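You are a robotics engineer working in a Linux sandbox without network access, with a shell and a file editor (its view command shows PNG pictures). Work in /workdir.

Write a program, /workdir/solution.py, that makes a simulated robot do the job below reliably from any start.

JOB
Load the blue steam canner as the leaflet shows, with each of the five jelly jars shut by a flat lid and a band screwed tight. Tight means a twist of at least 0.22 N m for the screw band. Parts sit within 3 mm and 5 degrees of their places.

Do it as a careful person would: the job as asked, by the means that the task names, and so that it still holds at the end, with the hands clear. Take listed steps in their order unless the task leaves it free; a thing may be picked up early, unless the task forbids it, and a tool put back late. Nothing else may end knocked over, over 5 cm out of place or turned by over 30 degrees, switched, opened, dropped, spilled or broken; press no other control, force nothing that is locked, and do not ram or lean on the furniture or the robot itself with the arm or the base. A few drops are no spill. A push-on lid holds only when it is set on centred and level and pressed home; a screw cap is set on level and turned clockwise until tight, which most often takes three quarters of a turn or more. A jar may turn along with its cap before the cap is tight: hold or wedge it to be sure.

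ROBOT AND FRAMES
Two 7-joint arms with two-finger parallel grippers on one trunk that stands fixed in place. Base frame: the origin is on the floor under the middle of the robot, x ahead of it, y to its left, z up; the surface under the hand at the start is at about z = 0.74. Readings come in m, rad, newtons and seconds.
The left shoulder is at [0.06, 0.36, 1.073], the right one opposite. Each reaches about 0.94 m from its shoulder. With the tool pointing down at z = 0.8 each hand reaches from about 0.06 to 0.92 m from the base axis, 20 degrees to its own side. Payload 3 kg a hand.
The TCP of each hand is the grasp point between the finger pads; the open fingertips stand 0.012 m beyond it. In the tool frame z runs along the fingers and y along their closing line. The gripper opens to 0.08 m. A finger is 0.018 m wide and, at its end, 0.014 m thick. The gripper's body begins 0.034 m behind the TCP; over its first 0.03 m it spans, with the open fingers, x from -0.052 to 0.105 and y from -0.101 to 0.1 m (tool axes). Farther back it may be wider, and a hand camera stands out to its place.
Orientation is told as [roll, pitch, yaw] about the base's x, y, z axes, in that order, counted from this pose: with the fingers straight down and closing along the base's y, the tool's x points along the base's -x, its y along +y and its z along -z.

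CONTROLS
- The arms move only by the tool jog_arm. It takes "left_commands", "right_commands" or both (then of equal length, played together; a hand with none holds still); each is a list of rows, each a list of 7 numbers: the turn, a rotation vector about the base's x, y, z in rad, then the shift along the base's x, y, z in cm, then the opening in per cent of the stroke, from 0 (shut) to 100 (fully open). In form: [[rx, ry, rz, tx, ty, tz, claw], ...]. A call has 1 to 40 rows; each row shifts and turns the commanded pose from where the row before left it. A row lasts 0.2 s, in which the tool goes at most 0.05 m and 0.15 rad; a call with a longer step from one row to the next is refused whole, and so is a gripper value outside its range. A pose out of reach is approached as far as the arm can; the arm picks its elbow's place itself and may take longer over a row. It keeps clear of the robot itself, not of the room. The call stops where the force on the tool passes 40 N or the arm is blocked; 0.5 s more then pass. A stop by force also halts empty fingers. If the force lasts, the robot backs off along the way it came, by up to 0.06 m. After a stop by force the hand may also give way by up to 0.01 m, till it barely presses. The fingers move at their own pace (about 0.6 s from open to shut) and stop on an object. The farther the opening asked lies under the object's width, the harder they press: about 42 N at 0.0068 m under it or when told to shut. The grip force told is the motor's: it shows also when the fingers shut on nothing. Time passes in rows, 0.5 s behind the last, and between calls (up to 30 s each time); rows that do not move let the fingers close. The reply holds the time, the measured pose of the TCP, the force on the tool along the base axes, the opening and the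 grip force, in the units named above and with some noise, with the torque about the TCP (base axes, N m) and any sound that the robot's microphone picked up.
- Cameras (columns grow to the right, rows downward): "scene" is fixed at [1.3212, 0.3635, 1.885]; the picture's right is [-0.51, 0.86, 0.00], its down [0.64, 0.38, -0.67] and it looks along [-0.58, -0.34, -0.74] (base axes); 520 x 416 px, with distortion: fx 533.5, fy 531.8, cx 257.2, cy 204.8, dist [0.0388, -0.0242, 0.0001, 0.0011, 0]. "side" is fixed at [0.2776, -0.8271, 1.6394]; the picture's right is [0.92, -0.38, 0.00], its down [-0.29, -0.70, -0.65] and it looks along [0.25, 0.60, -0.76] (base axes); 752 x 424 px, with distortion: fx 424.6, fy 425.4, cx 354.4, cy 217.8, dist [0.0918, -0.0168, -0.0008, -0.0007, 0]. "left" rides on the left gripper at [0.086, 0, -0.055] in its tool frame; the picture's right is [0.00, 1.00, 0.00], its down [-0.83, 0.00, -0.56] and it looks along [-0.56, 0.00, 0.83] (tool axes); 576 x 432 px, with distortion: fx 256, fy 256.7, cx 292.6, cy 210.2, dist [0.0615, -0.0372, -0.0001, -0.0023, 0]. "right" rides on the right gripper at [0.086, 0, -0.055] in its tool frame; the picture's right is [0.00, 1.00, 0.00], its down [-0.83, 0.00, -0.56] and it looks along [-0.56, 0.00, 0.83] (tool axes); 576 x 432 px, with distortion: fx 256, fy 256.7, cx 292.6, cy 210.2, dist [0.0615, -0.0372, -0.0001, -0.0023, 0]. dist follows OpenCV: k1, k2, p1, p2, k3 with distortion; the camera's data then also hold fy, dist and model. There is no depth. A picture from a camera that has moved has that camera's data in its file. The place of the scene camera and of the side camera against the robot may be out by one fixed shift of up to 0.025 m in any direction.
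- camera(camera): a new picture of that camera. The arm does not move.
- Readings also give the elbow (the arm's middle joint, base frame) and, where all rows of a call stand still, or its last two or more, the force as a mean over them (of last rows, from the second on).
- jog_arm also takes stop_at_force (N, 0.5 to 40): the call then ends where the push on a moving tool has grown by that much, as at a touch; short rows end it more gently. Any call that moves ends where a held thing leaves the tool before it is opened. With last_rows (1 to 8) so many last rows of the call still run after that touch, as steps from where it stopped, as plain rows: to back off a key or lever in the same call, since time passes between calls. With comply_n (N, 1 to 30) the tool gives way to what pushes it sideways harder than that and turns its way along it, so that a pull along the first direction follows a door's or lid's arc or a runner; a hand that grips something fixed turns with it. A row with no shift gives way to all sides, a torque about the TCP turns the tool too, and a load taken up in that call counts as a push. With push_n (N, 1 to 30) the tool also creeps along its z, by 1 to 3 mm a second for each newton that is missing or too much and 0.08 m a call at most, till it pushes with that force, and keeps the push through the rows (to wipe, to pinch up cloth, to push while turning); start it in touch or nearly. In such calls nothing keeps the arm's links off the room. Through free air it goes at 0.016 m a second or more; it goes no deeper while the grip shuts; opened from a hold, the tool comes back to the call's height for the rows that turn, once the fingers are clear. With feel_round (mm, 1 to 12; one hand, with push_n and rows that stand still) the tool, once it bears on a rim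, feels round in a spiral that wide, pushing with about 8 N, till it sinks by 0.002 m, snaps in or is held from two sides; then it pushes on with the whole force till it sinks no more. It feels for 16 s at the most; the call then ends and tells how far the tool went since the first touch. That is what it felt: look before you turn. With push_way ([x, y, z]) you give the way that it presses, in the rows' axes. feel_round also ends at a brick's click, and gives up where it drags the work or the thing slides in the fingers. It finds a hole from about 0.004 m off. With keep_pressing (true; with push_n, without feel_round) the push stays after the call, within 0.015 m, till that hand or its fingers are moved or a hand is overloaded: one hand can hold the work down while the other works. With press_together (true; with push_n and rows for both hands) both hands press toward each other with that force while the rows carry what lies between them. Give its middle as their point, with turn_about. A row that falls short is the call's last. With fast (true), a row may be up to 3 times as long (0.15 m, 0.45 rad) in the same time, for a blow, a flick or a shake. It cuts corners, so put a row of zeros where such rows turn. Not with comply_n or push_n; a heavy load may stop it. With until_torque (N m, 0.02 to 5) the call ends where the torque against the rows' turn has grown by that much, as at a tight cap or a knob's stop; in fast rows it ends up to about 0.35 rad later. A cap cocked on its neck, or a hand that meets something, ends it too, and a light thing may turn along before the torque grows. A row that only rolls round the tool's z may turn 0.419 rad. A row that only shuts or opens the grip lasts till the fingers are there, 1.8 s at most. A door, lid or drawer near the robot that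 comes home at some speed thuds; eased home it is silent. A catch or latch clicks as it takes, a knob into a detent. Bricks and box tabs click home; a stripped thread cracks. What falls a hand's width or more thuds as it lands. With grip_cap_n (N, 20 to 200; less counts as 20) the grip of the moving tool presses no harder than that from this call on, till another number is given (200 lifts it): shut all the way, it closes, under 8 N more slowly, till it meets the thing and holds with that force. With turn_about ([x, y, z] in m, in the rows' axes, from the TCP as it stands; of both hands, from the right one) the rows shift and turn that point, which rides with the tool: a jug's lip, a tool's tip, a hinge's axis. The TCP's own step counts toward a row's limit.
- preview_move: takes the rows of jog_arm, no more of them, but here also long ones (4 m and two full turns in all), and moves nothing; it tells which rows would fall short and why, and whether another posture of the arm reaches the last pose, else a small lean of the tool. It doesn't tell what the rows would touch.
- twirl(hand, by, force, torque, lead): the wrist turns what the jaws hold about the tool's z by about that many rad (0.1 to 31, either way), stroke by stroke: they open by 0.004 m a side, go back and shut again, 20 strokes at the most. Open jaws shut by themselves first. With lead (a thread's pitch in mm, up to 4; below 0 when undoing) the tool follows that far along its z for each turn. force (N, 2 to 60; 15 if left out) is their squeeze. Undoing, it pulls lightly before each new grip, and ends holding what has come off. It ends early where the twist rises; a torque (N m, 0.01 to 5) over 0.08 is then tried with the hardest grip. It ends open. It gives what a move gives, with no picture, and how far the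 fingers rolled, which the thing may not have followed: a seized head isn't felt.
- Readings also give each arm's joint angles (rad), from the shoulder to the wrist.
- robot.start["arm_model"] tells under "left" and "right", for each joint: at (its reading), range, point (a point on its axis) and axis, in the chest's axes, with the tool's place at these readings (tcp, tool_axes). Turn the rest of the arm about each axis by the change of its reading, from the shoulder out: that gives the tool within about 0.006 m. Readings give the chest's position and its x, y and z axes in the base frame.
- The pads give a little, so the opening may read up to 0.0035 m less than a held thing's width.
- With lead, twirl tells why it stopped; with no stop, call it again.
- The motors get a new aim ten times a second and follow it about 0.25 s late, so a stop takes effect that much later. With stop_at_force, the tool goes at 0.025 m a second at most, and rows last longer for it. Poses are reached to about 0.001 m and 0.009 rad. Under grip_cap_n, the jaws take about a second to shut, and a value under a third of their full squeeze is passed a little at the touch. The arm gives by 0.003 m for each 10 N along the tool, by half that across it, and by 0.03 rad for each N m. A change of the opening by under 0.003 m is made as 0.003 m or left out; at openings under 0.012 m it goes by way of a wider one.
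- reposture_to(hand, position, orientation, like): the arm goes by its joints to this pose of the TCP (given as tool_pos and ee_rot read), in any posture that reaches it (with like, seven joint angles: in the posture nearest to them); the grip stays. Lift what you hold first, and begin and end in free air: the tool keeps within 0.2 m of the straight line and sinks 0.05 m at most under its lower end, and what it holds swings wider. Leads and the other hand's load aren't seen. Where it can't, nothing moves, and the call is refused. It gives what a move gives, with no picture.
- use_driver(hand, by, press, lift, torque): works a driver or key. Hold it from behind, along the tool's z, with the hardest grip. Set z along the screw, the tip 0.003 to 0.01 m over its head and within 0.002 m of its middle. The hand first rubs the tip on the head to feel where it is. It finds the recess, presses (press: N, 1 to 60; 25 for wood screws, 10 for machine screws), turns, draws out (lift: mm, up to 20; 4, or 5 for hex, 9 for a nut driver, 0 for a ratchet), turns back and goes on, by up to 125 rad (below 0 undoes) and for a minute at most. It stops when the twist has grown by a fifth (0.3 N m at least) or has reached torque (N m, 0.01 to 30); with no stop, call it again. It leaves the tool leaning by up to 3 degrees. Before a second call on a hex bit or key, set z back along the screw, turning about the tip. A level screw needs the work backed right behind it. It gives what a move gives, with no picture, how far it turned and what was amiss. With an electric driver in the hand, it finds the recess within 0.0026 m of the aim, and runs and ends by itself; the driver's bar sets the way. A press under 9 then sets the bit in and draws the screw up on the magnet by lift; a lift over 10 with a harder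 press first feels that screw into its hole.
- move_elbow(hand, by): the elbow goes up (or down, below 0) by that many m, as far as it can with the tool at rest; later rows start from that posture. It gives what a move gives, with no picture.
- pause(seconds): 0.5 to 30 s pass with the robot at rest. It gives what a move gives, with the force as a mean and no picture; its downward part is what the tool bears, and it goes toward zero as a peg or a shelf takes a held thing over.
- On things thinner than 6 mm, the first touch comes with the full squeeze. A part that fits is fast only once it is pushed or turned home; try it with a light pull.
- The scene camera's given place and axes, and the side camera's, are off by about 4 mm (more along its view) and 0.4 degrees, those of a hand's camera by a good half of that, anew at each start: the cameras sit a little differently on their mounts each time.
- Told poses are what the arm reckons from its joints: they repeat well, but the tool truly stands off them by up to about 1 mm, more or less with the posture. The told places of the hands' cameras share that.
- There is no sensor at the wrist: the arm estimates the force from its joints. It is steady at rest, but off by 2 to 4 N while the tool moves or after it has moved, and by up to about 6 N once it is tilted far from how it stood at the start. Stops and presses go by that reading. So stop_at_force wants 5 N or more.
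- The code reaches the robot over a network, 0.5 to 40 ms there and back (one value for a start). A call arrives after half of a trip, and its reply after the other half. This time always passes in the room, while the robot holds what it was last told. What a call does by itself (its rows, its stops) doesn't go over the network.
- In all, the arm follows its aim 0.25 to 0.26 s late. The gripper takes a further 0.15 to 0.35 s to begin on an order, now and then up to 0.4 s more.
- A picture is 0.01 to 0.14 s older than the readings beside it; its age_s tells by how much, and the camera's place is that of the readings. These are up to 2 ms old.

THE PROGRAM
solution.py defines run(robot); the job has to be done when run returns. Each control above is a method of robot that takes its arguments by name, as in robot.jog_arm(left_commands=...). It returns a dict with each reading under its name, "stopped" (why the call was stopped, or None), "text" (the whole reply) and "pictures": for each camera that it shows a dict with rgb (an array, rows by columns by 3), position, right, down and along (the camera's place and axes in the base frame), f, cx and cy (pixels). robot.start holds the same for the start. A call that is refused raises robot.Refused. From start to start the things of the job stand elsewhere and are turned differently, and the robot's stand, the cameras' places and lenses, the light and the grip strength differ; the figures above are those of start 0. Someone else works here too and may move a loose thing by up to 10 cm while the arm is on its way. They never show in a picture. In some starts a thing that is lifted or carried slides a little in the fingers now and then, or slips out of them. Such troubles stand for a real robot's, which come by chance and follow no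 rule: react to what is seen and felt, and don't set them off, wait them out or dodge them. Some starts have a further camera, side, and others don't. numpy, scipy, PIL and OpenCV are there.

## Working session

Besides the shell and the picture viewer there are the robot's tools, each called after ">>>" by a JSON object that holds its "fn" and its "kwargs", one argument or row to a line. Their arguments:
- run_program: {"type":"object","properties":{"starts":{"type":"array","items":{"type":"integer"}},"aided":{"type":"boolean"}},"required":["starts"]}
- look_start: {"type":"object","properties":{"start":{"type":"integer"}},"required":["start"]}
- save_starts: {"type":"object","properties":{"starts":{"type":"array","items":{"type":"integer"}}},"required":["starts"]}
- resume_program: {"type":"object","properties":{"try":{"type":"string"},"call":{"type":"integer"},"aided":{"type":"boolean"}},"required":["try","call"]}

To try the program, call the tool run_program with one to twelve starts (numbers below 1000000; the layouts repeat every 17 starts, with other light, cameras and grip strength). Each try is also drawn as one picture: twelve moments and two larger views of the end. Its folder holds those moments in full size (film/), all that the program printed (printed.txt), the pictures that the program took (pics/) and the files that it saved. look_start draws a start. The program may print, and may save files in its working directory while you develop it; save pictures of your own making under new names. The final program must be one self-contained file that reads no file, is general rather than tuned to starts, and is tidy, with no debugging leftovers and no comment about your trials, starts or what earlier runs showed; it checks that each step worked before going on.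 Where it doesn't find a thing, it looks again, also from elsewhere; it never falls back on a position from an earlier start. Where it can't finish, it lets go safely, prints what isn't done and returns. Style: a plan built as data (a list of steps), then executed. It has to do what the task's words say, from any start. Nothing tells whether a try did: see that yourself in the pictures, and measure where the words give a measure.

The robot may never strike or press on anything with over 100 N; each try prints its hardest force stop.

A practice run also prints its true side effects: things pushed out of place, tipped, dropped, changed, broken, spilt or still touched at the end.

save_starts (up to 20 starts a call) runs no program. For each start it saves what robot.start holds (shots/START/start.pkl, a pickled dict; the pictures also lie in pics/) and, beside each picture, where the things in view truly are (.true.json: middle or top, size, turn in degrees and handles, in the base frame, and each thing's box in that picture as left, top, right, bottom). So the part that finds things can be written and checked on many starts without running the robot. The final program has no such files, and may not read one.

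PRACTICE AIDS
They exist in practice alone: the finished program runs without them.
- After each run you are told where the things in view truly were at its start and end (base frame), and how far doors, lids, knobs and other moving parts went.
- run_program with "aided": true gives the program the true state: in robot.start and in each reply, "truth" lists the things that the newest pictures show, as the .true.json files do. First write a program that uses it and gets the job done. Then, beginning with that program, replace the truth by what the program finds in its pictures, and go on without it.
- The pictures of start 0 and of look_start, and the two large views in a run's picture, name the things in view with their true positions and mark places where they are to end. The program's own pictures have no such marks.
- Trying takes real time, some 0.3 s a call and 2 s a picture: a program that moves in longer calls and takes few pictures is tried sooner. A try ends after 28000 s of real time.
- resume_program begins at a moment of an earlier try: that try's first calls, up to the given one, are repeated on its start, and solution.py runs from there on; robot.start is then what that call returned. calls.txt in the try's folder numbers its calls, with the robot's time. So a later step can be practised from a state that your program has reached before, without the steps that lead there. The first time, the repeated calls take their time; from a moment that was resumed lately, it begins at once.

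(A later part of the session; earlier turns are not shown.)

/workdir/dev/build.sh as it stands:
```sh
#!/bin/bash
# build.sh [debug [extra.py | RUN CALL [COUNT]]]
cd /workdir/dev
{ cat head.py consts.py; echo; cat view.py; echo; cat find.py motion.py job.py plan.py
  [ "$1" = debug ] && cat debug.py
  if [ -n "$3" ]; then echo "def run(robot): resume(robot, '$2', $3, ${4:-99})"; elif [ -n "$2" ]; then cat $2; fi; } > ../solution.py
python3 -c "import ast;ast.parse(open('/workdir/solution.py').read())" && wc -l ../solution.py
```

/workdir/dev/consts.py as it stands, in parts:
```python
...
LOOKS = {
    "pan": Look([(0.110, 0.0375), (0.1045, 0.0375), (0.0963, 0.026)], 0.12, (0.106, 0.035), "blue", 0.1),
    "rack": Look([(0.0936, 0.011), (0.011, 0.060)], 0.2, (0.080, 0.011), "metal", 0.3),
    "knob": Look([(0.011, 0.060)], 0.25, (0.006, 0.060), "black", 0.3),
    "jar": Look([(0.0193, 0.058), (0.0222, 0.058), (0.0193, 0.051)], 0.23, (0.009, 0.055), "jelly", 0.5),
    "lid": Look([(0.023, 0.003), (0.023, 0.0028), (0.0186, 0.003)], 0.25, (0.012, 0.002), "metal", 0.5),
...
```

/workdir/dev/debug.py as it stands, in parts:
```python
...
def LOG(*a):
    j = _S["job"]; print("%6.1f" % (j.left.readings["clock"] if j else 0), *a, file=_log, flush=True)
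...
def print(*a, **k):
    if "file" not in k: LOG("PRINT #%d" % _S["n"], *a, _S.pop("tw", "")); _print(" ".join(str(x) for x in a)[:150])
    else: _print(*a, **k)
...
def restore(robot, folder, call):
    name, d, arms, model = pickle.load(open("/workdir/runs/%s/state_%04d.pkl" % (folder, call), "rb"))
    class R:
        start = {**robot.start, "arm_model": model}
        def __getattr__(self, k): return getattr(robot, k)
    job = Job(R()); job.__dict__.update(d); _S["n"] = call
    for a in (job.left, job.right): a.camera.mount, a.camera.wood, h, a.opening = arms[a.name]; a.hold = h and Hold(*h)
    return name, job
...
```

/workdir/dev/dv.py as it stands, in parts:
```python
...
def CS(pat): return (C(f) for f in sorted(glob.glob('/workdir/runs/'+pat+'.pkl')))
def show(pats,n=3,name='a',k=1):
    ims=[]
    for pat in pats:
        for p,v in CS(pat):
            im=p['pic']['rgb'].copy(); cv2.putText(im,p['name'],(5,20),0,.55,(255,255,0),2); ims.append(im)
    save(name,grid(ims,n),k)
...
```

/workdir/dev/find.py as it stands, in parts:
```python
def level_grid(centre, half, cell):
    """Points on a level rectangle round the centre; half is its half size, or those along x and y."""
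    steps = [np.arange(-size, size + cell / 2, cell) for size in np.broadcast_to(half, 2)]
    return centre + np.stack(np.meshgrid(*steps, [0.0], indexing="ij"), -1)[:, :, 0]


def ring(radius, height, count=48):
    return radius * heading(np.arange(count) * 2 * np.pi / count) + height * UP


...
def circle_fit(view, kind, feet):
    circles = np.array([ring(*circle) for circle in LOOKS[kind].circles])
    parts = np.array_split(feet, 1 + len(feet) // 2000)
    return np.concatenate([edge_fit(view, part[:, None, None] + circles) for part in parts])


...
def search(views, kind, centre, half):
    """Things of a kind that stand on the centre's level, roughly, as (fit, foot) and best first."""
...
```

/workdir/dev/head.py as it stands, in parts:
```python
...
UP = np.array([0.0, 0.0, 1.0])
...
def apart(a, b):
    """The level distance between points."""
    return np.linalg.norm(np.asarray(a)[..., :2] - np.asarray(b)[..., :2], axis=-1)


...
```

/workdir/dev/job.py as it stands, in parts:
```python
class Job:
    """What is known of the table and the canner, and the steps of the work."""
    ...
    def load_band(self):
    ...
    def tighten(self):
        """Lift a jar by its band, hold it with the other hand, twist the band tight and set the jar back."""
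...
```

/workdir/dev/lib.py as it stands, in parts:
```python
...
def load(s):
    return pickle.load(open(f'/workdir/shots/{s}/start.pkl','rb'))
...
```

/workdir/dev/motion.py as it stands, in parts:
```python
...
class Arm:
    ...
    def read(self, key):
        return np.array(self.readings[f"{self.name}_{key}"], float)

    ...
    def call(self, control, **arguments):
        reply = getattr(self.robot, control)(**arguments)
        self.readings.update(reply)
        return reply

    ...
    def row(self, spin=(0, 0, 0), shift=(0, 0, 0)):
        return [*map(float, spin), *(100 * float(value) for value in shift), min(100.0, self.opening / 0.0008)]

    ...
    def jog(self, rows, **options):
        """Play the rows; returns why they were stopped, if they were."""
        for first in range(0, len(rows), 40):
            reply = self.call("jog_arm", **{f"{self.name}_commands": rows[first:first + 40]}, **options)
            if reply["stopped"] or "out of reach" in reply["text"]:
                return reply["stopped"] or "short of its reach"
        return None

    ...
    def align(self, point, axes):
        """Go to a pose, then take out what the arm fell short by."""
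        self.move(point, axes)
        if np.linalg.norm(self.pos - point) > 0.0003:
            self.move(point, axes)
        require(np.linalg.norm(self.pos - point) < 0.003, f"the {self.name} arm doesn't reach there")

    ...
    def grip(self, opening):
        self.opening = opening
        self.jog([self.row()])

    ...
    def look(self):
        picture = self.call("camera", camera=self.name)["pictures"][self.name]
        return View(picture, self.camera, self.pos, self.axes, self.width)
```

```bash
cd /workdir; grep -h -e twist -e "get tight" runs/017_*/log.txt | sed -e 's/  */ /g' -e 's/true.*//' | cut -c1-420; echo; grep -h -e "out of reach" runs/017_start[06]/log.txt | cut -c1-260 | head -4; grep -h follow_rack runs/017*/log.txt | sed -e 's/np.float64//g' | cut -c1-150; grep -e PRINT -e SOUND runs/017_start[19]/log.txt | cut -c1-130
```

```text
 469.6 #279 twist [right A(-2.94,-0.00)] -> 0.36 0.36 
 602.5 #347 twist [right A(-2.94,-0.00)] -> 0.15 0.57 0.61 
 730.1 #414 twist [right A(-2.94,-0.00)] -> 0.37 0.33 0.70 
 859.4 #481 twist [right A(-2.94,-0.00)] -> 0.25 0.57 0.71 
 987.4 #547 twist [right A(-2.94,-0.00)] -> 0.42 0.61 
 678.6 #404 twist [right A(-3.07,-0.00)] -> 0.34 0.45 0.24 -0.04 0.62 
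 869.3 #512 twist [right A(-3.07,-0.00)] -> 0.24 -0.01 0.43 0.59 
 666.2 #402 twist [right A(3.14,-0.00)] -> 0.87 0.81 
 787.9 #463 twist [right A(3.14,-0.00)] -> 0.55 0.92 
 911.0 #525 twist [right A(3.14,-0.00)] -> 0.81 0.49 
1094.4 #624 twist [right A(3.14,-0.00)] -> 0.60 0.92 
1211.1 #684 twist [right A(3.14,-0.00)] -> 0.79 0.49 
1115.7 PRINT #795 band 1 tight: the band doesn't get tight 0.06 0.22 -0.03 -0.09 0.18 -0.01 0.01 0.18 -0.00 0.26 0.15 -0.05 0.29 -0.06 -0.05 0.04 0.05 0.27 0.11 0.05 0.25 0.22 -0.07 0.13 -0.29 -0.04 -0.30 -0.19 -0.20 -0.20 -0.16 -0.30 -0.22 -0.29 -0.16 -0.14 -0.16 -0.20 -0.28 -0.27 -0.25 -0.27 -0.07 -0.12 -0.16 -0.21 -0.28 -0.19 -0.28 -0.20 -0.22 -0.14 -0.15 -0.26 -0.21 -0.23 -0.28 -0.18 -0.14 -0.25 -0.10 -0.20 -0.20

1014.9    #560 left [ 0.5694 -0.0896  0.9353] ['left hand out of reach, approached as far as the arm can: row 15 (row 15: joint 1 at its end (1 is at the shoulder); short by 0.022 m and 0.105 rad)']
1017.8    #562 left [ 0.5709 -0.0886  1.0129] ['left hand out of reach, approached as far as the arm can: row 2 (row 2: joint 1 at its end (1 is at the shoulder); short by 0.037 m and 0.0 rad)']
1018.9    #563 left [ 0.5719 -0.0873  1.0311] ['left hand out of reach, approached as far as the arm can: row 3 (row 3: joint 1 at its end (1 is at the shoulder); short by 0.006 m and 0.0 rad)']
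1020.0    #564 left [ 0.5732 -0.0857  1.0477] ['left hand out of reach, approached as far as the arm can: row 3 (row 3: joint 1 at its end (1 is at the shoulder); short by 0.008 m and 0.0 rad)']
 241.4 #135 follow_rack 40 of 36 yaw 26 true [0.728, -0.069] z0.744 yaw -104 tilt 0 [6.1, 5.5, 2.7, 5.2]
 480.6 #285 follow_rack -33 of -32 yaw 61 true [0.727, -0.069] z0.744 yaw -136 tilt 0 [0.9, 2.8, 2.2, 3.0, 2.8]
 167.8 #83 follow_rack 49 of 48 yaw 61 true [0.81, -0.088] z0.744 yaw 6 tilt 0 [2.8]
 187.6 #96 follow_rack 47 of 48 yaw 36 true [0.809, -0.089] z0.744 yaw 56 tilt 0 [1.8]
 272.5 #147 follow_rack 46 of 48 yaw 11 true [0.809, -0.091] z0.744 yaw 104 tilt 0 [2.7, 3.0, 3.6]
 292.8 #160 follow_rack 53 of 48 yaw 64 true [0.809, -0.089] z0.744 yaw 152 tilt 0 [3.5, 2.3, 1.0]
 311.4 #172 follow_rack 48 of 48 yaw 40 true [0.811, -0.09] z0.744 yaw -160 tilt 0 [1.8, 1.8, 1.9]
 437.0 #259 follow_rack 47 of 46 yaw 13 true [0.811, -0.09] z0.744 yaw -114 tilt 0 [1.5, 2.8, 3.5, 1.9, 0.4]
 457.5 #272 follow_rack 45 of 46 yaw 58 true [0.81, -0.09] z0.744 yaw -69 tilt 0 [2.1, 3.6, 3.0, 1.9, 0.5]
 521.1 #321 follow_rack 35 of 36 yaw 21 true [0.811, -0.089] z0.744 yaw -33 tilt 0 [2.5, 3.1, 3.1, 2.6, 2.4]
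 541.6 #334 follow_rack 36 of 36 yaw 57 true [0.811, -0.089] z0.744 yaw 3 tilt 0 [0.8, 4.1, 3.8, 3.9, 3.4]
 952.4 #549 follow_rack 46 of 48 yaw 31 true [0.812, -0.089] z0.744 yaw 50 tilt 0 [0.8, 1.9, 3.9, 4.1, 2.5]
 972.6 #562 follow_rack 49 of 48 yaw 8 true [0.81, -0.089] z0.744 yaw 99 tilt 0 [1.2, 3.0, 2.2, 3.3, 3.0]
 992.8 #575 follow_rack 47 of 48 yaw 55 true [0.81, -0.088] z0.744 yaw 146 tilt 0 [2.4, 1.7, 3.5, 4.5, 2.7]
 392.4 #223 follow_rack -62 of -60 yaw 41 true [0.748, 0.064] z0.744 yaw 132 tilt 0 [2.3, 1.4, 0.6, 2.1, 3.3]
 414.0 #236 follow_rack -60 of -60 yaw 53 true [0.748, 0.064] z0.744 yaw 72 tilt 0 [0.3, 0.9, 1.4, 1.2, 1.7]
 479.1 #285 follow_rack -37 of -36 yaw 17 true [0.749, 0.064] z0.744 yaw 37 tilt 0 [2.0, 2.6, 2.3, 1.0, 3.3]
 502.4 #298 follow_rack -33 of -36 yaw 55 true [0.748, 0.064] z0.744 yaw 1 tilt 0 [0.7, 1.8, 0.9, 2.6, 0.6]
runs/017_start1/log.txt: 283.8 PRINT #161 jar 5 into the rack: the jar doesn't go into its place 
runs/017_start1/log.txt: 508.8 PRINT #307 band 1 on its jar: the band isn't where it was 
runs/017_start1/log.txt: 704.6 PRINT #420 band 1 tight: the shut jar isn't where it was 
runs/017_start1/log.txt: 742.1 PRINT #438 band 1 tight: the pan isn't in view 
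runs/017_start1/log.txt: 774.9 PRINT #456 band 1 tight: the pan isn't in view 
runs/017_start1/log.txt: 899.5 PRINT #530 band 1 tight: the shut jar doesn't go into its place 
runs/017_start1/log.txt: 918.0 PRINT #537 Not done: band 1 tight, band 2 on its jar, band 2 tight, band 3 on its jar, band 3 tight
runs/017_start9/log.txt: 291.8 PRINT #171 lid 2 on its jar: the jar in the rack isn't where it was 
runs/017_start9/log.txt:1115.7 PRINT #795 band 1 tight: the band doesn't get tight  0.06 0.22 -0.03 -0.09 0.18 -0.01 0.01 0.18 -0.
runs/017_start9/log.txt:1116.7    SOUND ['heard: thud']
runs/017_start9/log.txt:1119.7 PRINT #798 band 1 tight: the left arm was stopped in row 3 (right hand): the force on the tool pass
runs/017_start9/log.txt:1123.0 PRINT #800 band 1 tight: the left arm was stopped in row 6 (left hand): the force on the tool passe
runs/017_start9/log.txt:1170.4 PRINT #821 band 1 tight: the shut jar isn't where it was 
runs/017_start9/log.txt:1182.2 PRINT #825 Not done: band 1 tight, band 2 on its jar, band 2 tight, band 3 on its jar, band 3 tight
```

```bash
cd /workdir; dev/lg 017_start9 165 172; dev/lg 017_start9 315 365; grep -A8 "#79[0-5]" runs/017_start9/log.txt | head -5 | cut -c1-200; ls runs/017_start9/state*
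```

```text
 286.8 #168 grasp [right lid [ 0.5131 -0.2441 0.7685] 0.0440] -> at [ 0.5122 -0.2437 0.7689] w 0.0433 true [0.512, -0.244] z0.758 yaw -88 tilt 0
 291.8 #171 locate jar NONE near [0.7265 0.0072 0.755 ] true [0.726, 0.006] z0.755 yaw -148 tilt 0
 291.8 PRINT #171 lid 2 on its jar: the jar in the rack isn't where it was 
 526.4 #316 locate lid [0.7514 0.0032] moved [ 0.2 -0.3] fit 0.60 err [1.4 0.2] z0.811 tilt 0
 526.4 STEP #316 band 1 on its jar
 526.4 #316 serve [right lid 0.7850] -> 4 
 526.4 #316 choose [right [[ 0.5955 -0.3422 0.755 ] [0.7514 0.0032 0.8226]] 0.0620 0.0000] -> [A(0.84,-0.00) A(1.57,-0.00)] 
 530.0 #318 locate band [ 0.5971 -0.3428] moved [ 1.6 -0.6] fit 0.67 err [ 3.1 -176.8] z0.740 tilt 0
 531.7 #320 locate band [ 0.5976 -0.3429] moved [ 0.6 -0.1] fit 0.81 err [ 3.6 -176.9] z0.740 tilt 0
 536.9 #324 grasp [right band [ 0.5976 -0.3429 0.755 ] 0.0500] -> at [ 0.5972 -0.3428 0.7552] w 0.0504 true [0.594, -0.166] z0.740 yaw -107 tilt 0
 544.6 #327 locate lid [0.751 0.0035] moved [-0.4 0.3] fit 0.45 err [1. 0.5] z0.811 tilt 0
 544.6 #327 slide band 0.0 true [-162.7 -60.5 -116.8] tilt 0
 549.4 #330 right {f6} [0.7516 0.0041 0.8231] yaw -2.66 F [-2.7 1.4 1.9] T [-0.13 -0.27 0.06] w 0.0504 touch8
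 549.4 #330 lower band -> [0.751 0.0035 0.8076] at [0.7516 0.0041 0.8231] left 0.3 true [0.588, -0.058] z0.740 yaw -89 tilt 0
 556.5 #331 right {'push_n': 9, 'until_torque': 0.4} [0.7514 0.0048 0.8208] yaw -1.00 F [-3. -0.3 8.7] T [ 0.1 -0.12 -0.05] w 0.0504 
 568.7 #335 grasp [right band [0.7514 0.0048 0.8208] 0.0500] -> at [0.7512 0.0039 0.8213] w 0.0508 true [0.588, -0.058] z0.740 yaw -89 tilt 0
 577.0 #336 right {'push_n': 9, 'until_torque': 0.4} [0.7515 0.0047 0.8182] yaw -1.00 F [-5.1 -1.4 8.4] T [0. 0.03 0.05] w 0.0506 
 581.5 STEP #339 band 1 tight
 581.5 #339 choose [right [[0.751 0.0035 0.818 ]] 0.0580 0.0000] -> [A(1.57,-0.00)] 
 587.7 #341 locate shut jar [0.7521 0.0046] moved [1.1 1.1] fit 0.55 err [ 1.1 -0.4] z0.755 tilt 0
 589.1 #343 locate shut jar [0.7518 0.0048] moved [-0.2 0.3] fit 0.68 err [ 0.8 -0.2] z0.755 tilt 0
 594.3 #347 grasp [right band [0.7518 0.0048 0.818 ] 0.0500] -> at [0.7519 0.0049 0.8184] w 0.0510 true [0.588, -0.058] z0.740 yaw -89 tilt 0
 612.0 #354 grasp [left jar [0.5795 0. 0.93 ] 0.0510] -> at [0.5804 0.0009 0.9299] w 0.0515 true [0.579, -0.001] z0.905 yaw 89 tilt 1
1115.7 PRINT #795 band 1 tight: the band doesn't get tight  0.06 0.22 -0.03 -0.09 0.18 -0.01 0.01 0.18 -0.00 0.26 0.15 -0.05 0.29 -0.06 -0.05 0.04 0.05 0.27 0.11 0.05 0.25 0.22 -0.07 0.13 -0.29 -0.04 
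1116.7    SOUND ['heard: thud']
1119.7    #798 left jog_arm {} [0.5714 0.0464 0.9823] yaw -1.56 F [-1.2  2.6  1.4] T [ 0.21 -0.04  0.13] w 0.0629 stopped in row 3 (right hand): the force on the tool passed its limit at 44 N (the rea
1119.7 PRINT #798 band 1 tight: the left arm was stopped in row 3 (right hand): the force on the tool passed its limit at 44 N (the readings are from after the stop) (hand on the other arm); the comma
1123.0    #800 left jog_arm {} [0.5615 0.1012 1.0432] yaw -1.43 F [-1.6  0.7  1.5] T [0.09 0.18 0.38] w 0.0629 stopped in row 6 (left hand): the force on the tool passed its limit at 40 N (the reading
runs/017_start9/state_0000.pkl
runs/017_start9/state_0015.pkl
runs/017_start9/state_0022.pkl
runs/017_start9/state_0044.pkl
runs/017_start9/state_0051.pkl
runs/017_start9/state_0069.pkl
runs/017_start9/state_0087.pkl
runs/017_start9/state_0105.pkl
runs/017_start9/state_0123.pkl
runs/017_start9/state_0141.pkl
runs/017_start9/state_0160.pkl
runs/017_start9/state_0210.pkl
runs/017_start9/state_0254.pkl
runs/017_start9/state_0272.pkl
runs/017_start9/state_0316.pkl
runs/017_start9/state_0339.pkl
```

```bash
cd /workdir; dev/lg 017_start1 120 200; dev/lg 017_start1 405 421
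```

```text
 216.8 #121 locate jar [ 0.6879 -0.024 ] moved [-1.1 0.2] fit 0.45 err [-0.1 -1. ] z0.755 tilt 0
 216.8 STEP #121 jar 5 into the rack
 226.0 #124 locate knob [ 0.7294 -0.0701] moved [ 1.6 -0.5] fit 0.44 err [ 1.4 -1.1] z0.744 tilt 0
 227.5 #126 locate knob [ 0.7295 -0.0697] moved [0.1 0.4] fit 0.34 err [ 1.5 -0.7] z0.744 tilt 0
 232.3 #130 grasp [right knob [ 0.7295 -0.0697 0.802 ] 0.0215] -> at [ 0.7297 -0.0698 0.8017] w 0.0215 true [0.729, -0.069] z0.744 yaw -139 tilt 0
 241.4 #135 follow_rack 40 of 36 yaw 26 true [0.728, -0.069] z0.744 yaw -104 tilt 0 [6.1, 5.5, 2.7, 5.2]
 241.4 #135 turn_rack [0.6283] -> 
 241.4 #135 serve [left empty 0.8350] -> 2 
 246.7 #136 choose [left [[0.756 0.118 0.785] [ 0.7828 -0.0437 0.8 ]] 0.0640 0.4500] -> [A(-1.15,-0.23) A(2.51,-0.23)] 
 250.6 #138 locate jar [0.758 0.1197] moved [2. 1.7] fit 0.56 err [ 0. -1.3] z0.740 tilt 0
 252.1 #140 locate jar [0.7578 0.1199] moved [-0.3 0.3] fit 0.54 err [-0.2 -1.1] z0.740 tilt 0
 258.1 #144 grasp [left jar [0.7578 0.1199 0.785 ] 0.0510] -> at [0.7574 0.1193 0.7855] w 0.0505 true [0.757, 0.121] z0.740 yaw 35 tilt 0
 265.8 #147 sight_pocket [_ 2] -> [ 0.7829 -0.0477 0.755 ] 
 265.8 #147 slide jar 0.0 true [ 1.5 0.3 -0.4] tilt 0
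 270.4 #150 left {f6} [ 0.7829 -0.0472 0.8094] yaw 2.52 F [0.4 1.1 2.2] T [0.09 0.19 0.07] w 0.0505 touch7
 271.9 #152 sight_pocket [_ 2] -> [ 0.7829 -0.0475 0.755 ] 
 271.9 #152 slide jar 0.0 true [ 1. -0.3 -0.6] tilt 0
 276.2 #155 left {f6} [ 0.7829 -0.048 0.8098] yaw 2.52 F [ 0.8 -1.2 2. ] T [ 0.2 -0.11 0.15] w 0.0505 touch6
 277.7 #157 sight_pocket [_ 2] -> [ 0.783 -0.0474 0.755 ] 
 277.7 #157 slide jar 0.0 true [1.2 0.1 0.3] tilt 0
 282.2 #160 left {f6} [ 0.7831 -0.0475 0.8092] yaw 2.51 F [1.6 0.3 2.5] T [0.02 0.24 0.09] w 0.0505 touch7
 283.8 PRINT #161 jar 5 into the rack: the jar doesn't go into its place 
 327.4 #182 serve [left empty 0.8350] -> 2 
 327.4 #182 choose [left [[0.7568 0.1162 0.785 ] [ 0.7847 -0.048 0.8 ]] 0.0640 0.4500] -> [A(-0.84,0.45) A(-1.47,0.45)] 
 339.2 #184 locate jar [0.7573 0.1195] moved [0.5 3.3] fit 0.53 err [ 0.3 -1.5] z0.740 tilt 0
 340.7 #186 locate jar [0.7574 0.1192] moved [ 0.1 -0.2] fit 0.37 err [ 0.4 -1.8] z0.740 tilt 0
 346.7 #190 grasp [left jar [0.7574 0.1192 0.785 ] 0.0510] -> at [0.7574 0.1188 0.7859] w 0.0510 true [0.757, 0.12] z0.740 yaw 35 tilt 0
 351.6 #193 sight_pocket [_ 2] -> [ 0.7835 -0.0483 0.755 ] 
 351.6 #193 slide jar 6.8 true [ 0.4 2.4 -0.4] tilt 0
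 356.9 #196 lower jar -> [ 0.7835 -0.0483 0.755 ] at [ 0.784 -0.0481 0.8046] left 3.7 true [0.785, -0.046] z0.759 yaw -2 tilt 0
 360.7 #200 locate jar [ 0.7845 -0.0474] moved [1. 0.9] fit 0.36 err [-0.5 -1.4] z0.755 tilt 0
 360.7 STEP #200 lid 1 on its jar
 360.7 #200 serve [right jar 0.7850] -> 3 
 688.6 #408 sight_pocket [_ 2] -> [ 0.7886 -0.0801 0.755 ] 
 688.6 #408 slide shut jar 0.0 true [-5.1 0.9 0. ] tilt 1
 693.1 #411 right {f6} [ 0.7895 -0.0796 0.8287] yaw -0.21 F [ 1.3 -0.5 -0.6] T [-0.05 0.04 -0.04] w 0.0503 touch7
 694.7 #413 sight_pocket [_ 2] -> [ 0.7885 -0.08 0.755 ] 
 694.7 #413 slide shut jar 1.8 true [-5.6 1.1 0.1] tilt 1
 700.0 #416 lower shut jar -> [ 0.7885 -0.08 0.755 ] at [ 0.7899 -0.0799 0.8193] left 0.7 true [0.785, -0.079] z0.755 yaw -77 tilt 2
 704.6 #420 locate shut jar NONE near [ 0.7892 -0.0806 0.755 ] true [0.786, -0.079] z0.755 yaw -77 tilt 0
 704.6 PRINT #420 band 1 tight: the shut jar isn't where it was 
```

```bash
cd /workdir/dev; cat > t19.py <<'E'
from dv import *
show(['017_start9/c0171*','017_start1/c0408*','017_start1/c0420*','017_start1/c0307*','017_start1/c043[03]*'],3)
E
python3 t19.py; ls ../runs/017_start1 | grep c04[23]; ../dev/lg 017_start1 300 412 170 | grep -v -e "choose" -e serve
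```

```text
c0420_band-1-t_check.pkl
c0426_band-1-t_survey.pkl
c0429_band-1-t_survey.pkl
c0431_band-1-t_survey.pkl
c0433_band-1-t_survey.pkl
c0436_band-1-t_survey.pkl
c0438_band-1-t_survey.pkl
 503.2 #303 locate lid [ 0.7887 -0.0804] moved [ 0.2 -0.4] fit 0.67 err [ 0.7 -0.4] z0.811 tilt 0
 503.2 STEP #303 band 1 on its jar
 507.1 #305 locate band [ 0.5936 -0.4714] moved [0.7 0.4] fit 0.65 err [ -9.4 -180.4] z0.740 tilt 0
 508.8 #307 locate band NONE near [ 0.5936 -0.4714 0.74 ] true [0.603, -0.291] z0.740 yaw -105 tilt 0
 508.8 PRINT #307 band 1 on its jar: the band isn't where it was 
 552.4 #328 locate band [ 0.5934 -0.4714] moved [0.6 0.4] fit 0.66 err [ -9.6 -180.4] z0.740 tilt 0
 554.1 #330 locate band [ 0.5933 -0.4711] moved [-0.1 0.3] fit 0.81 err [ -9.7 -180.1] z0.740 tilt 0
 559.8 #334 grasp [right band [ 0.5933 -0.4711 0.755 ] 0.0500] -> at [ 0.5933 -0.4714 0.755 ] w 0.0503 true [0.603, -0.291] z0.740 yaw -105 tilt 0
 567.7 #337 locate lid [ 0.7886 -0.0806] moved [-0.1 -0.2] fit 0.34 err [ 0.6 -0.6] z0.811 tilt 0
 567.7 #337 slide band 3.4 true [-225.8 -48.8 -117.7] tilt 0
 572.1 #340 right {f6} [ 0.7892 -0.0807 0.8299] yaw -2.78 F [0.2 1.2 1.1] T [-0.21 0.06 -0.01] w 0.0500 touch7
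 573.2 #342 locate lid [ 0.7887 -0.0809] moved [ 0.1 -0.3] fit 0.39 err [ 0.7 -0.9] z0.811 tilt 0
 573.2 #342 slide band 3.2 true [-225.3 -47.1 -118. ] tilt 0
 577.6 #345 right {f6} [ 0.7893 -0.0811 0.8295] yaw -2.79 F [0.1 1.6 0. ] T [-0.36 0.04 -0.04] w 0.0500 touch8
 578.9 #347 locate lid [ 0.7892 -0.0806] moved [0.4 0.3] fit 0.40 err [ 1.2 -0.6] z0.811 tilt 0
 578.9 #347 slide band 3.2 true [-226.1 -47. -118.3] tilt 0
 583.5 #350 right {f6} [ 0.7884 -0.0803 0.8255] yaw -2.78 F [-0.6 0. 0.6] T [-0.08 -0.07 -0.04] w 0.0500 touch8
 583.5 #350 lower band -> [ 0.7892 -0.0806 0.8076] at [ 0.7884 -0.0803 0.8255] left 2.9 true [0.563, -0.128] z0.740 yaw -83 tilt 0
 590.6 #351 right {'push_n': 9, 'until_torque': 0.4} [ 0.7887 -0.0796 0.8231] yaw -1.12 F [-5.1 -0.1 8.4] T [-0.17 -0.11 -0.04] w 0.0500 
 603.0 #355 grasp [right band [ 0.7887 -0.0796 0.8231] 0.0500] -> at [ 0.7882 -0.079 0.823 ] w 0.0505 true [0.563, -0.128] z0.740 yaw -83 tilt 0
 610.2 #356 right {'push_n': 9, 'until_torque': 0.4} [ 0.7882 -0.0785 0.8213] yaw -1.12 F [-2.1 0.6 10.7] T [-0.38 0.14 0.04] w 0.0505 
 614.4 STEP #359 band 1 tight
 618.2 #361 locate shut jar [ 0.7897 -0.0791] moved [0.6 1.5] fit 0.54 err [ 1.7 -1.1] z0.755 tilt 0
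 619.6 #363 locate shut jar [ 0.7893 -0.0787] moved [-0.4 0.4] fit 0.58 err [ 1.3 -0.7] z0.755 tilt 0
 625.0 #367 grasp [right band [ 0.7893 -0.0787 0.818 ] 0.0500] -> at [ 0.7891 -0.0786 0.8186] w 0.0503 true [0.563, -0.128] z0.740 yaw -83 tilt 0
 645.5 #374 grasp [left jar [0.5588 0. 0.93 ] 0.0510] -> at [0.5589 0.0008 0.9293] w 0.0512 true [0.56, 0.0] z0.904 yaw 86 tilt 1
 678.6 #404 twist [right A(-3.07,-0.00)] -> 0.34 0.45 0.24 -0.04 0.62 true [0.563, -0.128] z0.740 yaw -83 tilt 0 | true [0.561, -0.001] z0.904 yaw 79 tilt 1
 688.6 #408 sight_pocket [_ 2] -> [ 0.7886 -0.0801 0.755 ] 
 688.6 #408 slide shut jar 0.0 true [-5.1 0.9 0. ] tilt 1
 693.1 #411 right {f6} [ 0.7895 -0.0796 0.8287] yaw -0.21 F [ 1.3 -0.5 -0.6] T [-0.05 0.04 -0.04] w 0.0503 touch7
```

View /workdir/v/a.png

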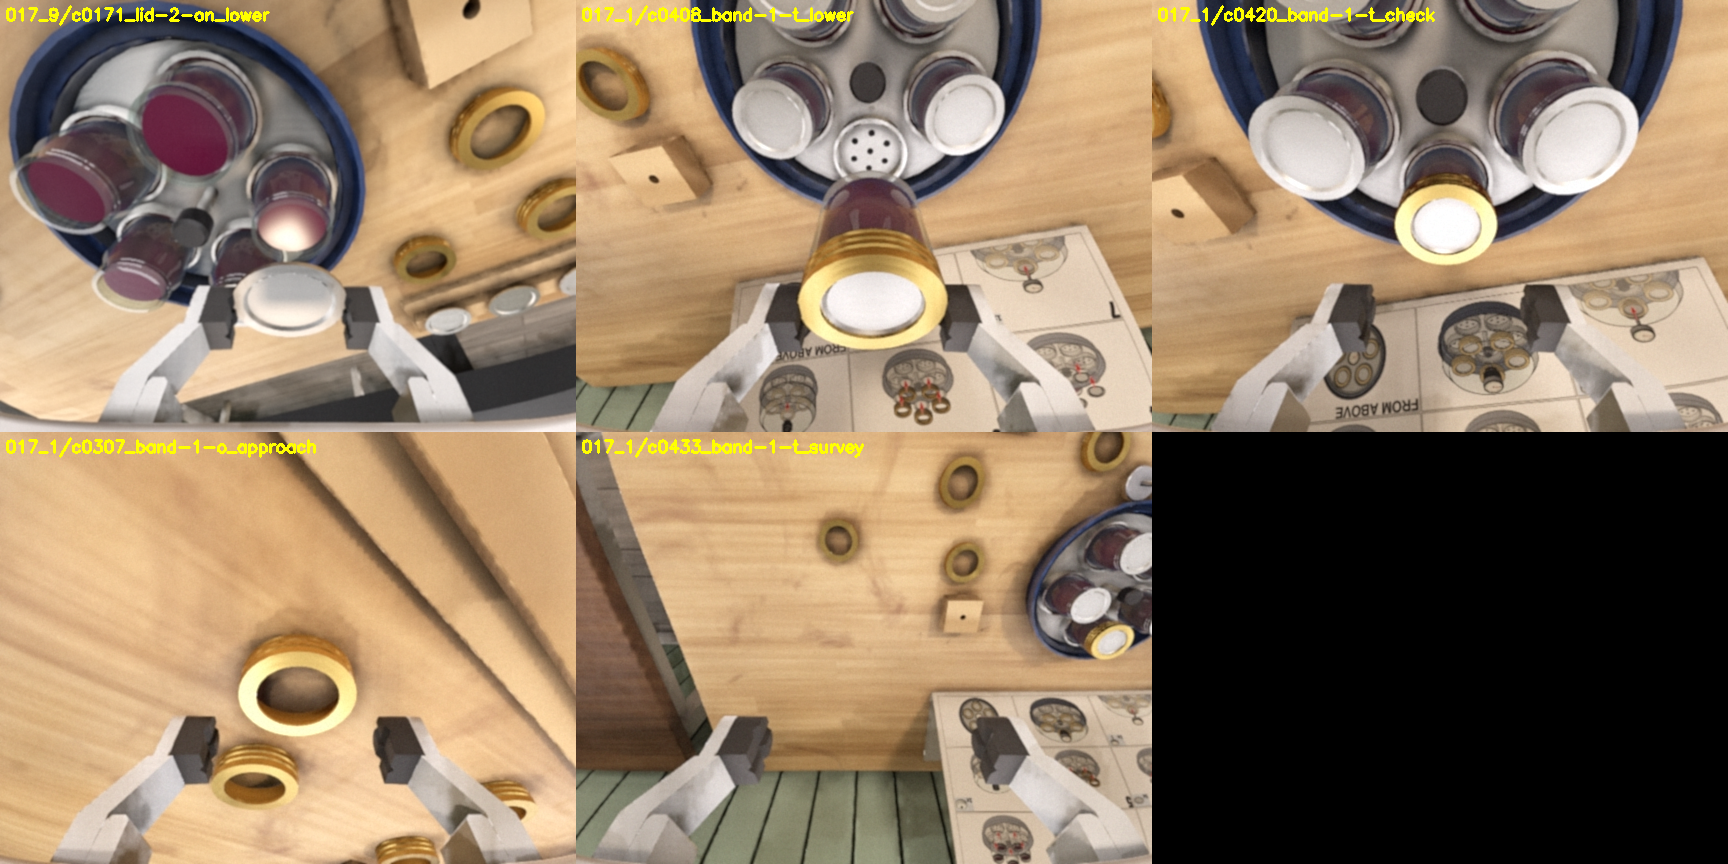

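```bash
cd /workdir/dev; cat > x1.py <<'E'
def run(robot):
    name, job = restore(robot, "017_start9", 316)
    job.table["band"] = [min(job.table["band"], key=lambda f: apart(f, (0.594, -0.166)))]
    job.load_band()
    def rel():
        r = job.right.readings; hi = [t for t in r["truth"] if t["centre"][2] > 0.88]
        b = [t for t in hi if "band" in t["name"]]; j = [t for t in hi if "jelly" in t["name"]]
        return "band %s jar %s rel %s off %s w %.4f %.4f" % (b and b[0]["yaw"], j and j[0]["yaw"], b and j and b[0]["yaw"] - j[0]["yaw"], b and ((np.array(b[0]["centre"]) - job.right.pos) * 1e3).round(), job.right.width, job.left.width)
    def meas(tag, n=4):
        R = [job.right.call("pause", seconds=0.5) for _ in range(n)]
        t = np.array([r["right_torque"][2] - r["left_torque"][2] for r in R]) / 2
        LOG(tag, "mean %.2f max %.2f" % (t.mean(), t.max()), rel())
    def twist(self, arm, start):
        p = arm.pos
        def regrip():
            arm.grip(0.06); arm.align(p, start); arm.grip(0.0); meas("regrip")
        meas("start")
        for i in range(20):
            arm.jog([arm.row(-0.03 * UP)] * 2); meas(i)
        regrip()
        arm.jog([arm.row(-0.03 * UP)] * 40); meas("slow 1.2")
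        regrip()
        arm.jog([arm.row(-0.14 * UP)] * 9); meas("medium 1.2")
        regrip()
        arm.jog([arm.row(-0.4 * UP)] * 3); meas("fast 1.2")
        regrip()
        r = arm.call("twirl", hand="right", by=3.0, force=60, torque=0.4, lead=4); LOG([l for l in r["text"].split("\n") if not l.startswith(("left_", "right_", "chest"))]); meas("twirl")
        regrip()
        for i in range(8):
            arm.jog([arm.row(0.03 * UP)] * 2); meas("undo %d" % i)
        regrip()
    Job.twist = twist
    job.tighten()
E
./build.sh debug x1.py
```

```text
1242 ../solution.py
```

>>> {"fn": "resume_program", "kwargs": {
  "try": "017_start9",
  "call": 316,
  "aided": true
}}

```text
start 9: the program crashed; ended at 719 s after 145 calls; force stops 1, the hardest at 44 N; side effects: jc jar is still touched; picture: runs/018_start9/film.png
truly, at the start (base frame, m): canner pan middle [0.748, 0.064, 0.759], turned -93.0 degrees; jar rack middle [0.753, -0.354, 0.771], turned -173.0 degrees; small jelly jar middle [0.653, 0.488, 0.769], turned -62.0 degrees; flat sealing lid middle [0.504, -0.055, 0.76], turned -87.0 degrees; small jelly jar middle [0.669, 0.378, 0.769], turned -86.0 degrees; flat sealing lid middle [0.506, -0.118, 0.76], turned -87.0 degrees; small jelly jar middle [0.536, 0.387, 0.769], turned 24.0 degrees; flat sealing lid middle [0.509, -0.181, 0.76], turned -87.0 degrees; small jelly jar middle [0.511, 0.194, 0.769], turned -52.0 degrees; flat sealing lid middle [0.512, -0.244, 0.76], turned -87.0 degrees; small jelly jar middle [0.615, 0.238, 0.769], turned -88.0 degrees; flat sealing lid middle [0.515, -0.307, 0.76], turned -87.0 degrees; glass canner dome middle [0.852, 0.404, 0.787], turned 19.0 degrees; dial thermometer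 middle [0.793, -0.218, 0.763], turned 178.0 degrees; screw band middle [0.588, -0.058, 0.746], turned -89.0 degrees; screw band middle [0.594, -0.166, 0.746], turned -107.0 degrees
truly, at the end (base frame, m): canner pan middle [0.748, 0.064, 0.759], turned -93.0 degrees; jar rack middle [0.748, 0.064, 0.775], turned 1.0 degrees; small jelly jar middle [0.565, -0.006, 0.934], turned 93.0 degrees; flat sealing lid middle [0.564, -0.005, 0.963], turned -144.0 degrees; small jelly jar middle [0.806, 0.047, 0.784], turned 118.0 degrees; flat sealing lid middle [0.713, 0.112, 0.813], turned -146.0 degrees; small jelly jar middle [0.713, 0.112, 0.784], turned -173.0 degrees; flat sealing lid middle [0.692, 0.045, 0.813], turned -153.0 degrees; small jelly jar middle [0.692, 0.045, 0.784], turned 43.0 degrees; flat sealing lid middle [0.784, 0.114, 0.813], turned 140.0 degrees; small jelly jar middle [0.783, 0.114, 0.784], turned 20.0 degrees; flat sealing lid middle [0.807, 0.047, 0.813], turned -4.0 degrees; glass canner dome middle [0.852, 0.404, 0.787], turned 19.0 degrees; dial thermometer middle [0.793, -0.218, 0.763], turned 178.0 degrees; screw band middle [0.588, -0.058, 0.746], turned -89.0 degrees; screw band middle [0.564, -0.005, 0.959], turned -47.0 degrees
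Traceback (most recent call last):
  File "solution.py", line 1242, in run
    job.tighten()
    ~~~~~~~~~~~^^
  File "solution.py", line 904, in tighten
    self.twist(arm, start)
    ~~~~~~~~~~^^^^^^^^^^^^
  File "solution.py", line 1229, in twist
    regrip()
    ~~~~~~^^
  File "solution.py", line 1225, in regrip
    arm.grip(0.06); arm.align(p, start); arm.grip(0.0); meas("regrip")
                    ~~~~~~~~~^^^^^^^^^^
  File "solution.py", line 505, in align
    self.move(point, axes)
    ~~~~~~~~~^^^^^^^^^^^^^
  File "solution.py", line 499, in move
    self.follow([(point, self.axes if axes is None else axes)], step)
    ~~~~~~~~~~~^^^^^^^^^^^^^^^^^^^^^^^^^^^^^^^^^^^^^^^^^^^^^^^^^^^^^^
  File "solution.py", line 496, in follow
    require(not stopped, f"the {self.name} arm was {stopped}")
    ~~~~~~~^^^^^^^^^^^^^^^^^^^^^^^^^^^^^^^^^^^^^^^^^^^^^^^^^^^
  File "solution.py", line 404, in require
    raise Trouble(trouble)
<run_path>.Trouble: the right arm was stopped in row 2 (right hand): the force on the tool passed its limit at 44 N (the readings are from after the stop) (hand on the other arm); the commanded pose is now the measured one
```

```bash
cd /workdir; grep -e mean -e twirl -e rolled -e push_n -e lower -e slide runs/018_start9/log.txt | sed -e 's/  */ /g' | cut -c1-260
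```

```text
 544.2 #327 slide band 0.0 true [-0.7 0.1 -0.1] tilt 0
 548.9 #330 lower band -> [0.7511 0.0033 0.8076] at [0.7508 0.0033 0.8224] left 0.1 true [0.75, 0.003] z0.808 yaw 35 tilt 0
 556.1 #331 right jog_arm {'push_n': 9, 'until_torque': 0.4} [0.7508 0.0041 0.8197] yaw -1.00 F [-4.4 1.2 9. ] T [ 0.01 0.06 -0.06] w 0.0504 
 575.4 #336 right jog_arm {'push_n': 9, 'until_torque': 0.4} [0.751 0.0043 0.8171] yaw -1.01 F [-2.5 -0.6 9.6] T [ 0.04 0.03 -0.03] w 0.0506 
 615.1 start mean -0.11 max -0.09 band -40.0 jar 92.0 rel -132.0 off [-0. -0. -7.] w 0.0510 0.0515
 620.0 0 mean 0.14 max 0.23 band -42.0 jar 92.0 rel -134.0 off [-0. 0. -8.] w 0.0510 0.0515
 625.0 1 mean -0.04 max 0.11 band -42.0 jar 92.0 rel -134.0 off [-0. 0. -8.] w 0.0506 0.0515
 629.9 2 mean 0.03 max 0.07 band -42.0 jar 92.0 rel -134.0 off [-0. -0. -8.] w 0.0504 0.0515
 634.9 3 mean 0.22 max 0.29 band -44.0 jar 91.0 rel -135.0 off [-1. -0. -8.] w 0.0504 0.0515
 639.8 4 mean 0.42 max 0.46 band -46.0 jar 91.0 rel -137.0 off [-1. -0. -8.] w 0.0504 0.0515
 644.8 5 mean 0.35 max 0.39 band -47.0 jar 91.0 rel -138.0 off [-1. 0. -8.] w 0.0506 0.0515
 649.7 6 mean 0.16 max 0.27 band -47.0 jar 91.0 rel -138.0 off [-2. 0. -8.] w 0.0510 0.0515
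 654.6 7 mean 0.07 max 0.15 band -47.0 jar 91.0 rel -138.0 off [-1. -0. -8.] w 0.0510 0.0515
 659.6 8 mean 0.05 max 0.10 band -47.0 jar 91.0 rel -138.0 off [-1. 0. -7.] w 0.0510 0.0515
 664.5 9 mean -0.07 max 0.00 band -47.0 jar 91.0 rel -138.0 off [-0. 0. -7.] w 0.0506 0.0515
 669.5 10 mean 0.02 max 0.04 band -47.0 jar 91.0 rel -138.0 off [-1. 0. -7.] w 0.0504 0.0515
 674.4 11 mean 0.26 max 0.35 band -48.0 jar 91.0 rel -139.0 off [-1. 1. -8.] w 0.0504 0.0515
 679.4 12 mean 0.15 max 0.21 band -48.0 jar 91.0 rel -139.0 off [-2. 1. -8.] w 0.0508 0.0515
 684.3 13 mean 0.06 max 0.14 band -48.0 jar 91.0 rel -139.0 off [-1. 1. -8.] w 0.0510 0.0515
 689.2 14 mean 0.20 max 0.21 band -48.0 jar 91.0 rel -139.0 off [-0. -0. -8.] w 0.0510 0.0515
 694.2 15 mean 0.06 max 0.10 band -48.0 jar 91.0 rel -139.0 off [-1. 1. -8.] w 0.0510 0.0515
 699.1 16 mean -0.15 max -0.14 band -48.0 jar 91.0 rel -139.0 off [-0. -0. -8.] w 0.0506 0.0515
 704.1 17 mean -0.04 max -0.02 band -48.0 jar 91.0 rel -139.0 off [-0. -0. -8.] w 0.0504 0.0515
 709.0 18 mean 0.37 max 0.40 band -49.0 jar 90.0 rel -139.0 off [ 0. -0. -8.] w 0.0504 0.0515
 714.0 19 mean 0.29 max 0.32 band -49.0 jar 91.0 rel -140.0 off [ 0. -0. -8.] w 0.0508 0.0515
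```

```bash
cd /workdir/dev; cat > t20.py <<'E'
from dv import *
for run in ('017_start0','017_start6','013_start0'):
  last=None
  for f in sorted(glob.glob(f'/workdir/runs/{run}/c*')):
    if not f.endswith('pkl'): continue
    s=pickle.load(open(f,'rb'))['state']; q=np.array(s['left_joint angles'])
    if ('band' in f or 'dome' in f) and (last is None or abs(q-last).max()>0.3): print(run[:3],run[-1],os.path.basename(f)[:14],np.round(s['left_tool_pos'],2),q.round(1),np.round(s['left_elbow'],2)); last=q
m=lib.load(0)['arm_model']; print(m['left']['range'])
for n,k in (('017_start1/c0420*','shut jar'),('017_start1/c0307*','band')):
    for p,v in CS(n):
        near=np.array([.786,-.079,.755] if k!='band' else [.5936,-.4714,.74]); look=LOOKS[k]
        feet=level_grid(near,.005,.001).reshape(-1,3); f=circle_fit(v,k,feet); foot=feet[f.argmax()]
        c=v.read(p['pic']['rgb'].astype(np.float32),foot+ring(*look.probe,8)); t=np.log(c+8)@np.float32([[1,0,-1],[.5,-1,.5],[1/3]*3]).T-p['wood']
        print(f.max(),c.round()[::2],t[:,:2].round(2).T,p['wood'])
for pat in ('017_start1/c04[23]*survey','017_start1/c04[45]*survey','017_start1/c00*survey'):
    vs=[v for p,v in CS(pat)]; print(len(vs),search(vs,'pan',np.array([.7,0,.74]),.32)[:2], [round(float(circle_fit(v,'pan',np.array([[.727,-.069,.74]]))[0]),2) for v in vs])
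E
python3 t20.py
```

```text
017 0 c0231_band-1-o [0.42 0.42 1.05] [-0.4 -0.6  0.2  2.7  0.2  1.  -0.3] [-0.03  0.3   1.38]
017 0 c0283_band-1-t [0.44 0.25 0.93] [ 1.4 -1.2 -1.9  2.7  0.4  0.8 -2.2] [0.09 0.67 1.15]
017 0 c0293_band-2-o [0.42 0.42 1.05] [-0.3 -0.5  0.1  2.7  0.1  1.  -0.2] [-0.03  0.33  1.39]
017 0 c0351_band-2-t [0.44 0.25 0.93] [ 1.4 -1.2 -1.9  2.7  0.4  0.8 -2.2] [0.09 0.67 1.16]
017 0 c0361_band-3-o [0.42 0.42 1.05] [-0.3 -0.6  0.1  2.7  0.1  1.  -0.2] [-0.03  0.32  1.38]
017 0 c0418_band-3-t [0.44 0.25 0.93] [ 1.4 -1.2 -1.9  2.7  0.4  0.8 -2.3] [0.09 0.67 1.16]
017 0 c0428_band-4-o [0.42 0.42 1.05] [-0.3 -0.6  0.1  2.7  0.1  1.  -0.2] [-0.03  0.32  1.38]
017 0 c0485_band-4-t [0.44 0.25 0.93] [ 1.4 -1.2 -1.9  2.7  0.5  0.8 -2.3] [0.1  0.67 1.17]
017 0 c0495_band-5-o [0.42 0.42 1.05] [-0.3 -0.6  0.1  2.7  0.1  1.  -0.2] [-0.03  0.32  1.39]
017 0 c0551_band-5-t [0.44 0.25 0.93] [ 1.4 -1.2 -1.9  2.7  0.4  0.8 -2.3] [0.09 0.67 1.16]
017 6 c0354_band-1-o [0.42 0.42 1.05] [ 0.1 -0.6 -0.2  2.7 -0.1  1.  -0.1] [-0.04  0.39  1.38]
017 6 c0406_band-1-t [0.64 0.25 0.93] [ 1.9 -1.4 -1.9  2.   0.3  0.9 -2. ] [0.24 0.63 1.1 ]
017 6 c0416_band-2-o [0.42 0.42 1.05] [-0.1 -0.5 -0.1  2.7 -0.1  1.  -0.1] [-0.03  0.36  1.39]
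017 6 c0467_band-2-t [0.64 0.25 0.93] [ 1.9 -1.3 -1.9  2.   0.4  0.9 -2.1] [0.24 0.63 1.12]
017 6 c0477_band-3-o [0.42 0.42 1.05] [-0.1 -0.6 -0.1  2.7 -0.   1.  -0.1] [-0.04  0.35  1.38]
017 6 c0529_band-3-t [0.64 0.25 0.93] [ 1.9 -1.3 -1.9  2.   0.5  0.9 -2.1] [0.24 0.62 1.14]
017 6 c0538_band-4-o [0.42 0.42 1.05] [-0.2 -0.6 -0.   2.7 -0.   1.  -0.2] [-0.03  0.35  1.38]
017 6 c0628_band-4-t [0.64 0.25 0.93] [ 1.9 -1.3 -1.9  2.   0.4  0.9 -2.1] [0.24 0.63 1.12]
017 6 c0638_band-5-o [0.42 0.42 1.05] [-0.1 -0.5 -0.   2.7 -0.   1.  -0.1] [-0.03  0.35  1.39]
017 6 c0688_band-5-t [0.64 0.25 0.93] [ 2.  -1.2 -2.   2.   0.6  1.  -2.2] [0.25 0.61 1.15]
013 0 c0232_band-1-o [0.42 0.42 1.05] [-0.1 -0.5 -0.   2.7 -0.   1.  -0.1] [-0.03  0.35  1.39]
013 0 c0278_band-1-t [0.44 0.1  0.93] [ 1.8 -1.5 -1.8  2.7  0.4  0.3 -2.3] [0.21 0.65 1.07]
013 0 c0288_band-2-o [0.42 0.42 1.05] [-0.3 -0.6  0.2  2.7  0.1  1.  -0.2] [-0.03  0.32  1.38]
013 0 c0386_band-2-t [0.44 0.1  0.93] [ 1.8 -1.5 -1.8  2.7  0.4  0.3 -2.3] [0.2  0.65 1.07]
013 0 c0401_band-3-o [0.42 0.42 1.05] [-0.3 -0.6  0.2  2.7  0.1  1.  -0.3] [-0.03  0.32  1.38]
013 0 c0448_band-3-t [0.44 0.1  0.93] [ 1.8 -1.5 -1.8  2.7  0.5  0.3 -2.3] [0.21 0.65 1.08]
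013 0 c0458_band-4-o [0.42 0.42 1.05] [-0.3 -0.6  0.2  2.7  0.1  1.  -0.3] [-0.03  0.31  1.38]
013 0 c0473_band-4-o [0.52 0.28 1.06] [-0.2 -0.1  0.4  2.2  0.1  1.3  0.1] [0.1  0.34 1.4 ]
013 0 c0476_band-4-o [0.42 0.42 1.05] [-0.3 -0.6  0.2  2.7  0.1  1.  -0.3] [-0.03  0.31  1.38]
013 0 c0483_band-4-o [ 0.41 -0.04  1.06] [-0.   0.   0.8  2.   0.1  1.2  0.8] [0.13 0.3  1.39]
013 0 c0485_band-4-o [0.59 0.19 1.06] [-0.3  0.1  0.6  2.  -0.   1.2  0.3] [0.17 0.34 1.38]
013 0 c0488_band-4-o [0.42 0.42 1.05] [-0.4 -0.6  0.3  2.7  0.2  1.  -0.3] [-0.02  0.3   1.38]
013 0 c0496_band-4-o [0.52 0.28 1.06] [-0.4 -0.1  0.5  2.2  0.1  1.3  0.1] [0.1  0.33 1.4 ]
013 0 c0499_band-4-o [0.42 0.42 1.05] [-0.5 -0.6  0.3  2.7  0.2  1.  -0.3] [-0.02  0.29  1.38]
013 0 c0506_band-4-o [ 0.41 -0.04  1.06] [-0.2  0.   1.   2.   0.1  1.2  0.8] [0.13 0.3  1.39]
013 0 c0508_band-4-o [0.59 0.19 1.06] [-0.4  0.1  0.7  2.  -0.   1.2  0.3] [0.17 0.35 1.38]
013 0 c0511_band-4-o [0.42 0.42 1.05] [-0.6 -0.6  0.4  2.7  0.2  1.  -0.4] [-0.02  0.28  1.38]
013 0 c0519_band-4-o [0.52 0.28 1.06] [-0.6 -0.1  0.7  2.2  0.1  1.3  0.1] [0.1  0.32 1.4 ]
013 0 c0522_band-4-o [0.42 0.42 1.05] [-0.6 -0.6  0.4  2.7  0.2  1.1 -0.4] [-0.02  0.27  1.38]
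013 0 c0529_band-4-o [ 0.41 -0.04  1.06] [-0.5  0.1  1.3  2.   0.1  1.2  0.8] [0.14 0.31 1.38]
013 0 c0531_band-4-o [0.59 0.19 1.06] [-0.7  0.2  1.1  2.  -0.1  1.2  0.4] [0.18 0.37 1.38]
013 0 c0534_band-4-o [0.42 0.42 1.05] [-0.7 -0.6  0.5  2.6  0.4  1.1 -0.5] [-0.01  0.24  1.37]
[[-2.86234, 2.86234], [-1.72788, 1.72788], [-2.86234, 2.86234], [0.10472, 3.03687], [-2.86234, 2.86234], [-0.57596, 3.12414], [-3.64774, 2.07694]]
0.5950607647889254 [[254. 255. 188.]
 [254. 253. 199.]
 [239. 202. 122.]
 [255. 255. 200.]] [[-0.15 -0.21 -0.21  0.04  0.2  -0.1  -0.21 -0.18]
 [-0.11 -0.08 -0.07 -0.13 -0.12 -0.13 -0.08 -0.09]] [ 0.44511914 -0.04073751  5.0508394 ]
0.6552383852675199 [[255. 255. 211.]
 [253. 253. 194.]
 [248. 213. 130.]
 [254. 254. 196.]] [[-0.26 -0.25 -0.19 -0.01  0.17  0.19 -0.19 -0.28]
 [-0.05 -0.06 -0.09 -0.13 -0.13 -0.12 -0.09 -0.04]] [ 0.44511914 -0.04073751  5.0508394 ]
6 [] [0.17, 0.3, 0.26, 0.28, 0.27, 0.28]
6 [] [0.16, 0.31, 0.27, 0.27, 0.27, 0.28]
6 [(np.float64(0.31250881528846014), array([ 0.724, -0.072,  0.74 ]))] [0.23, 0.37, 0.39, 0.31, 0.24, 0.26]
```

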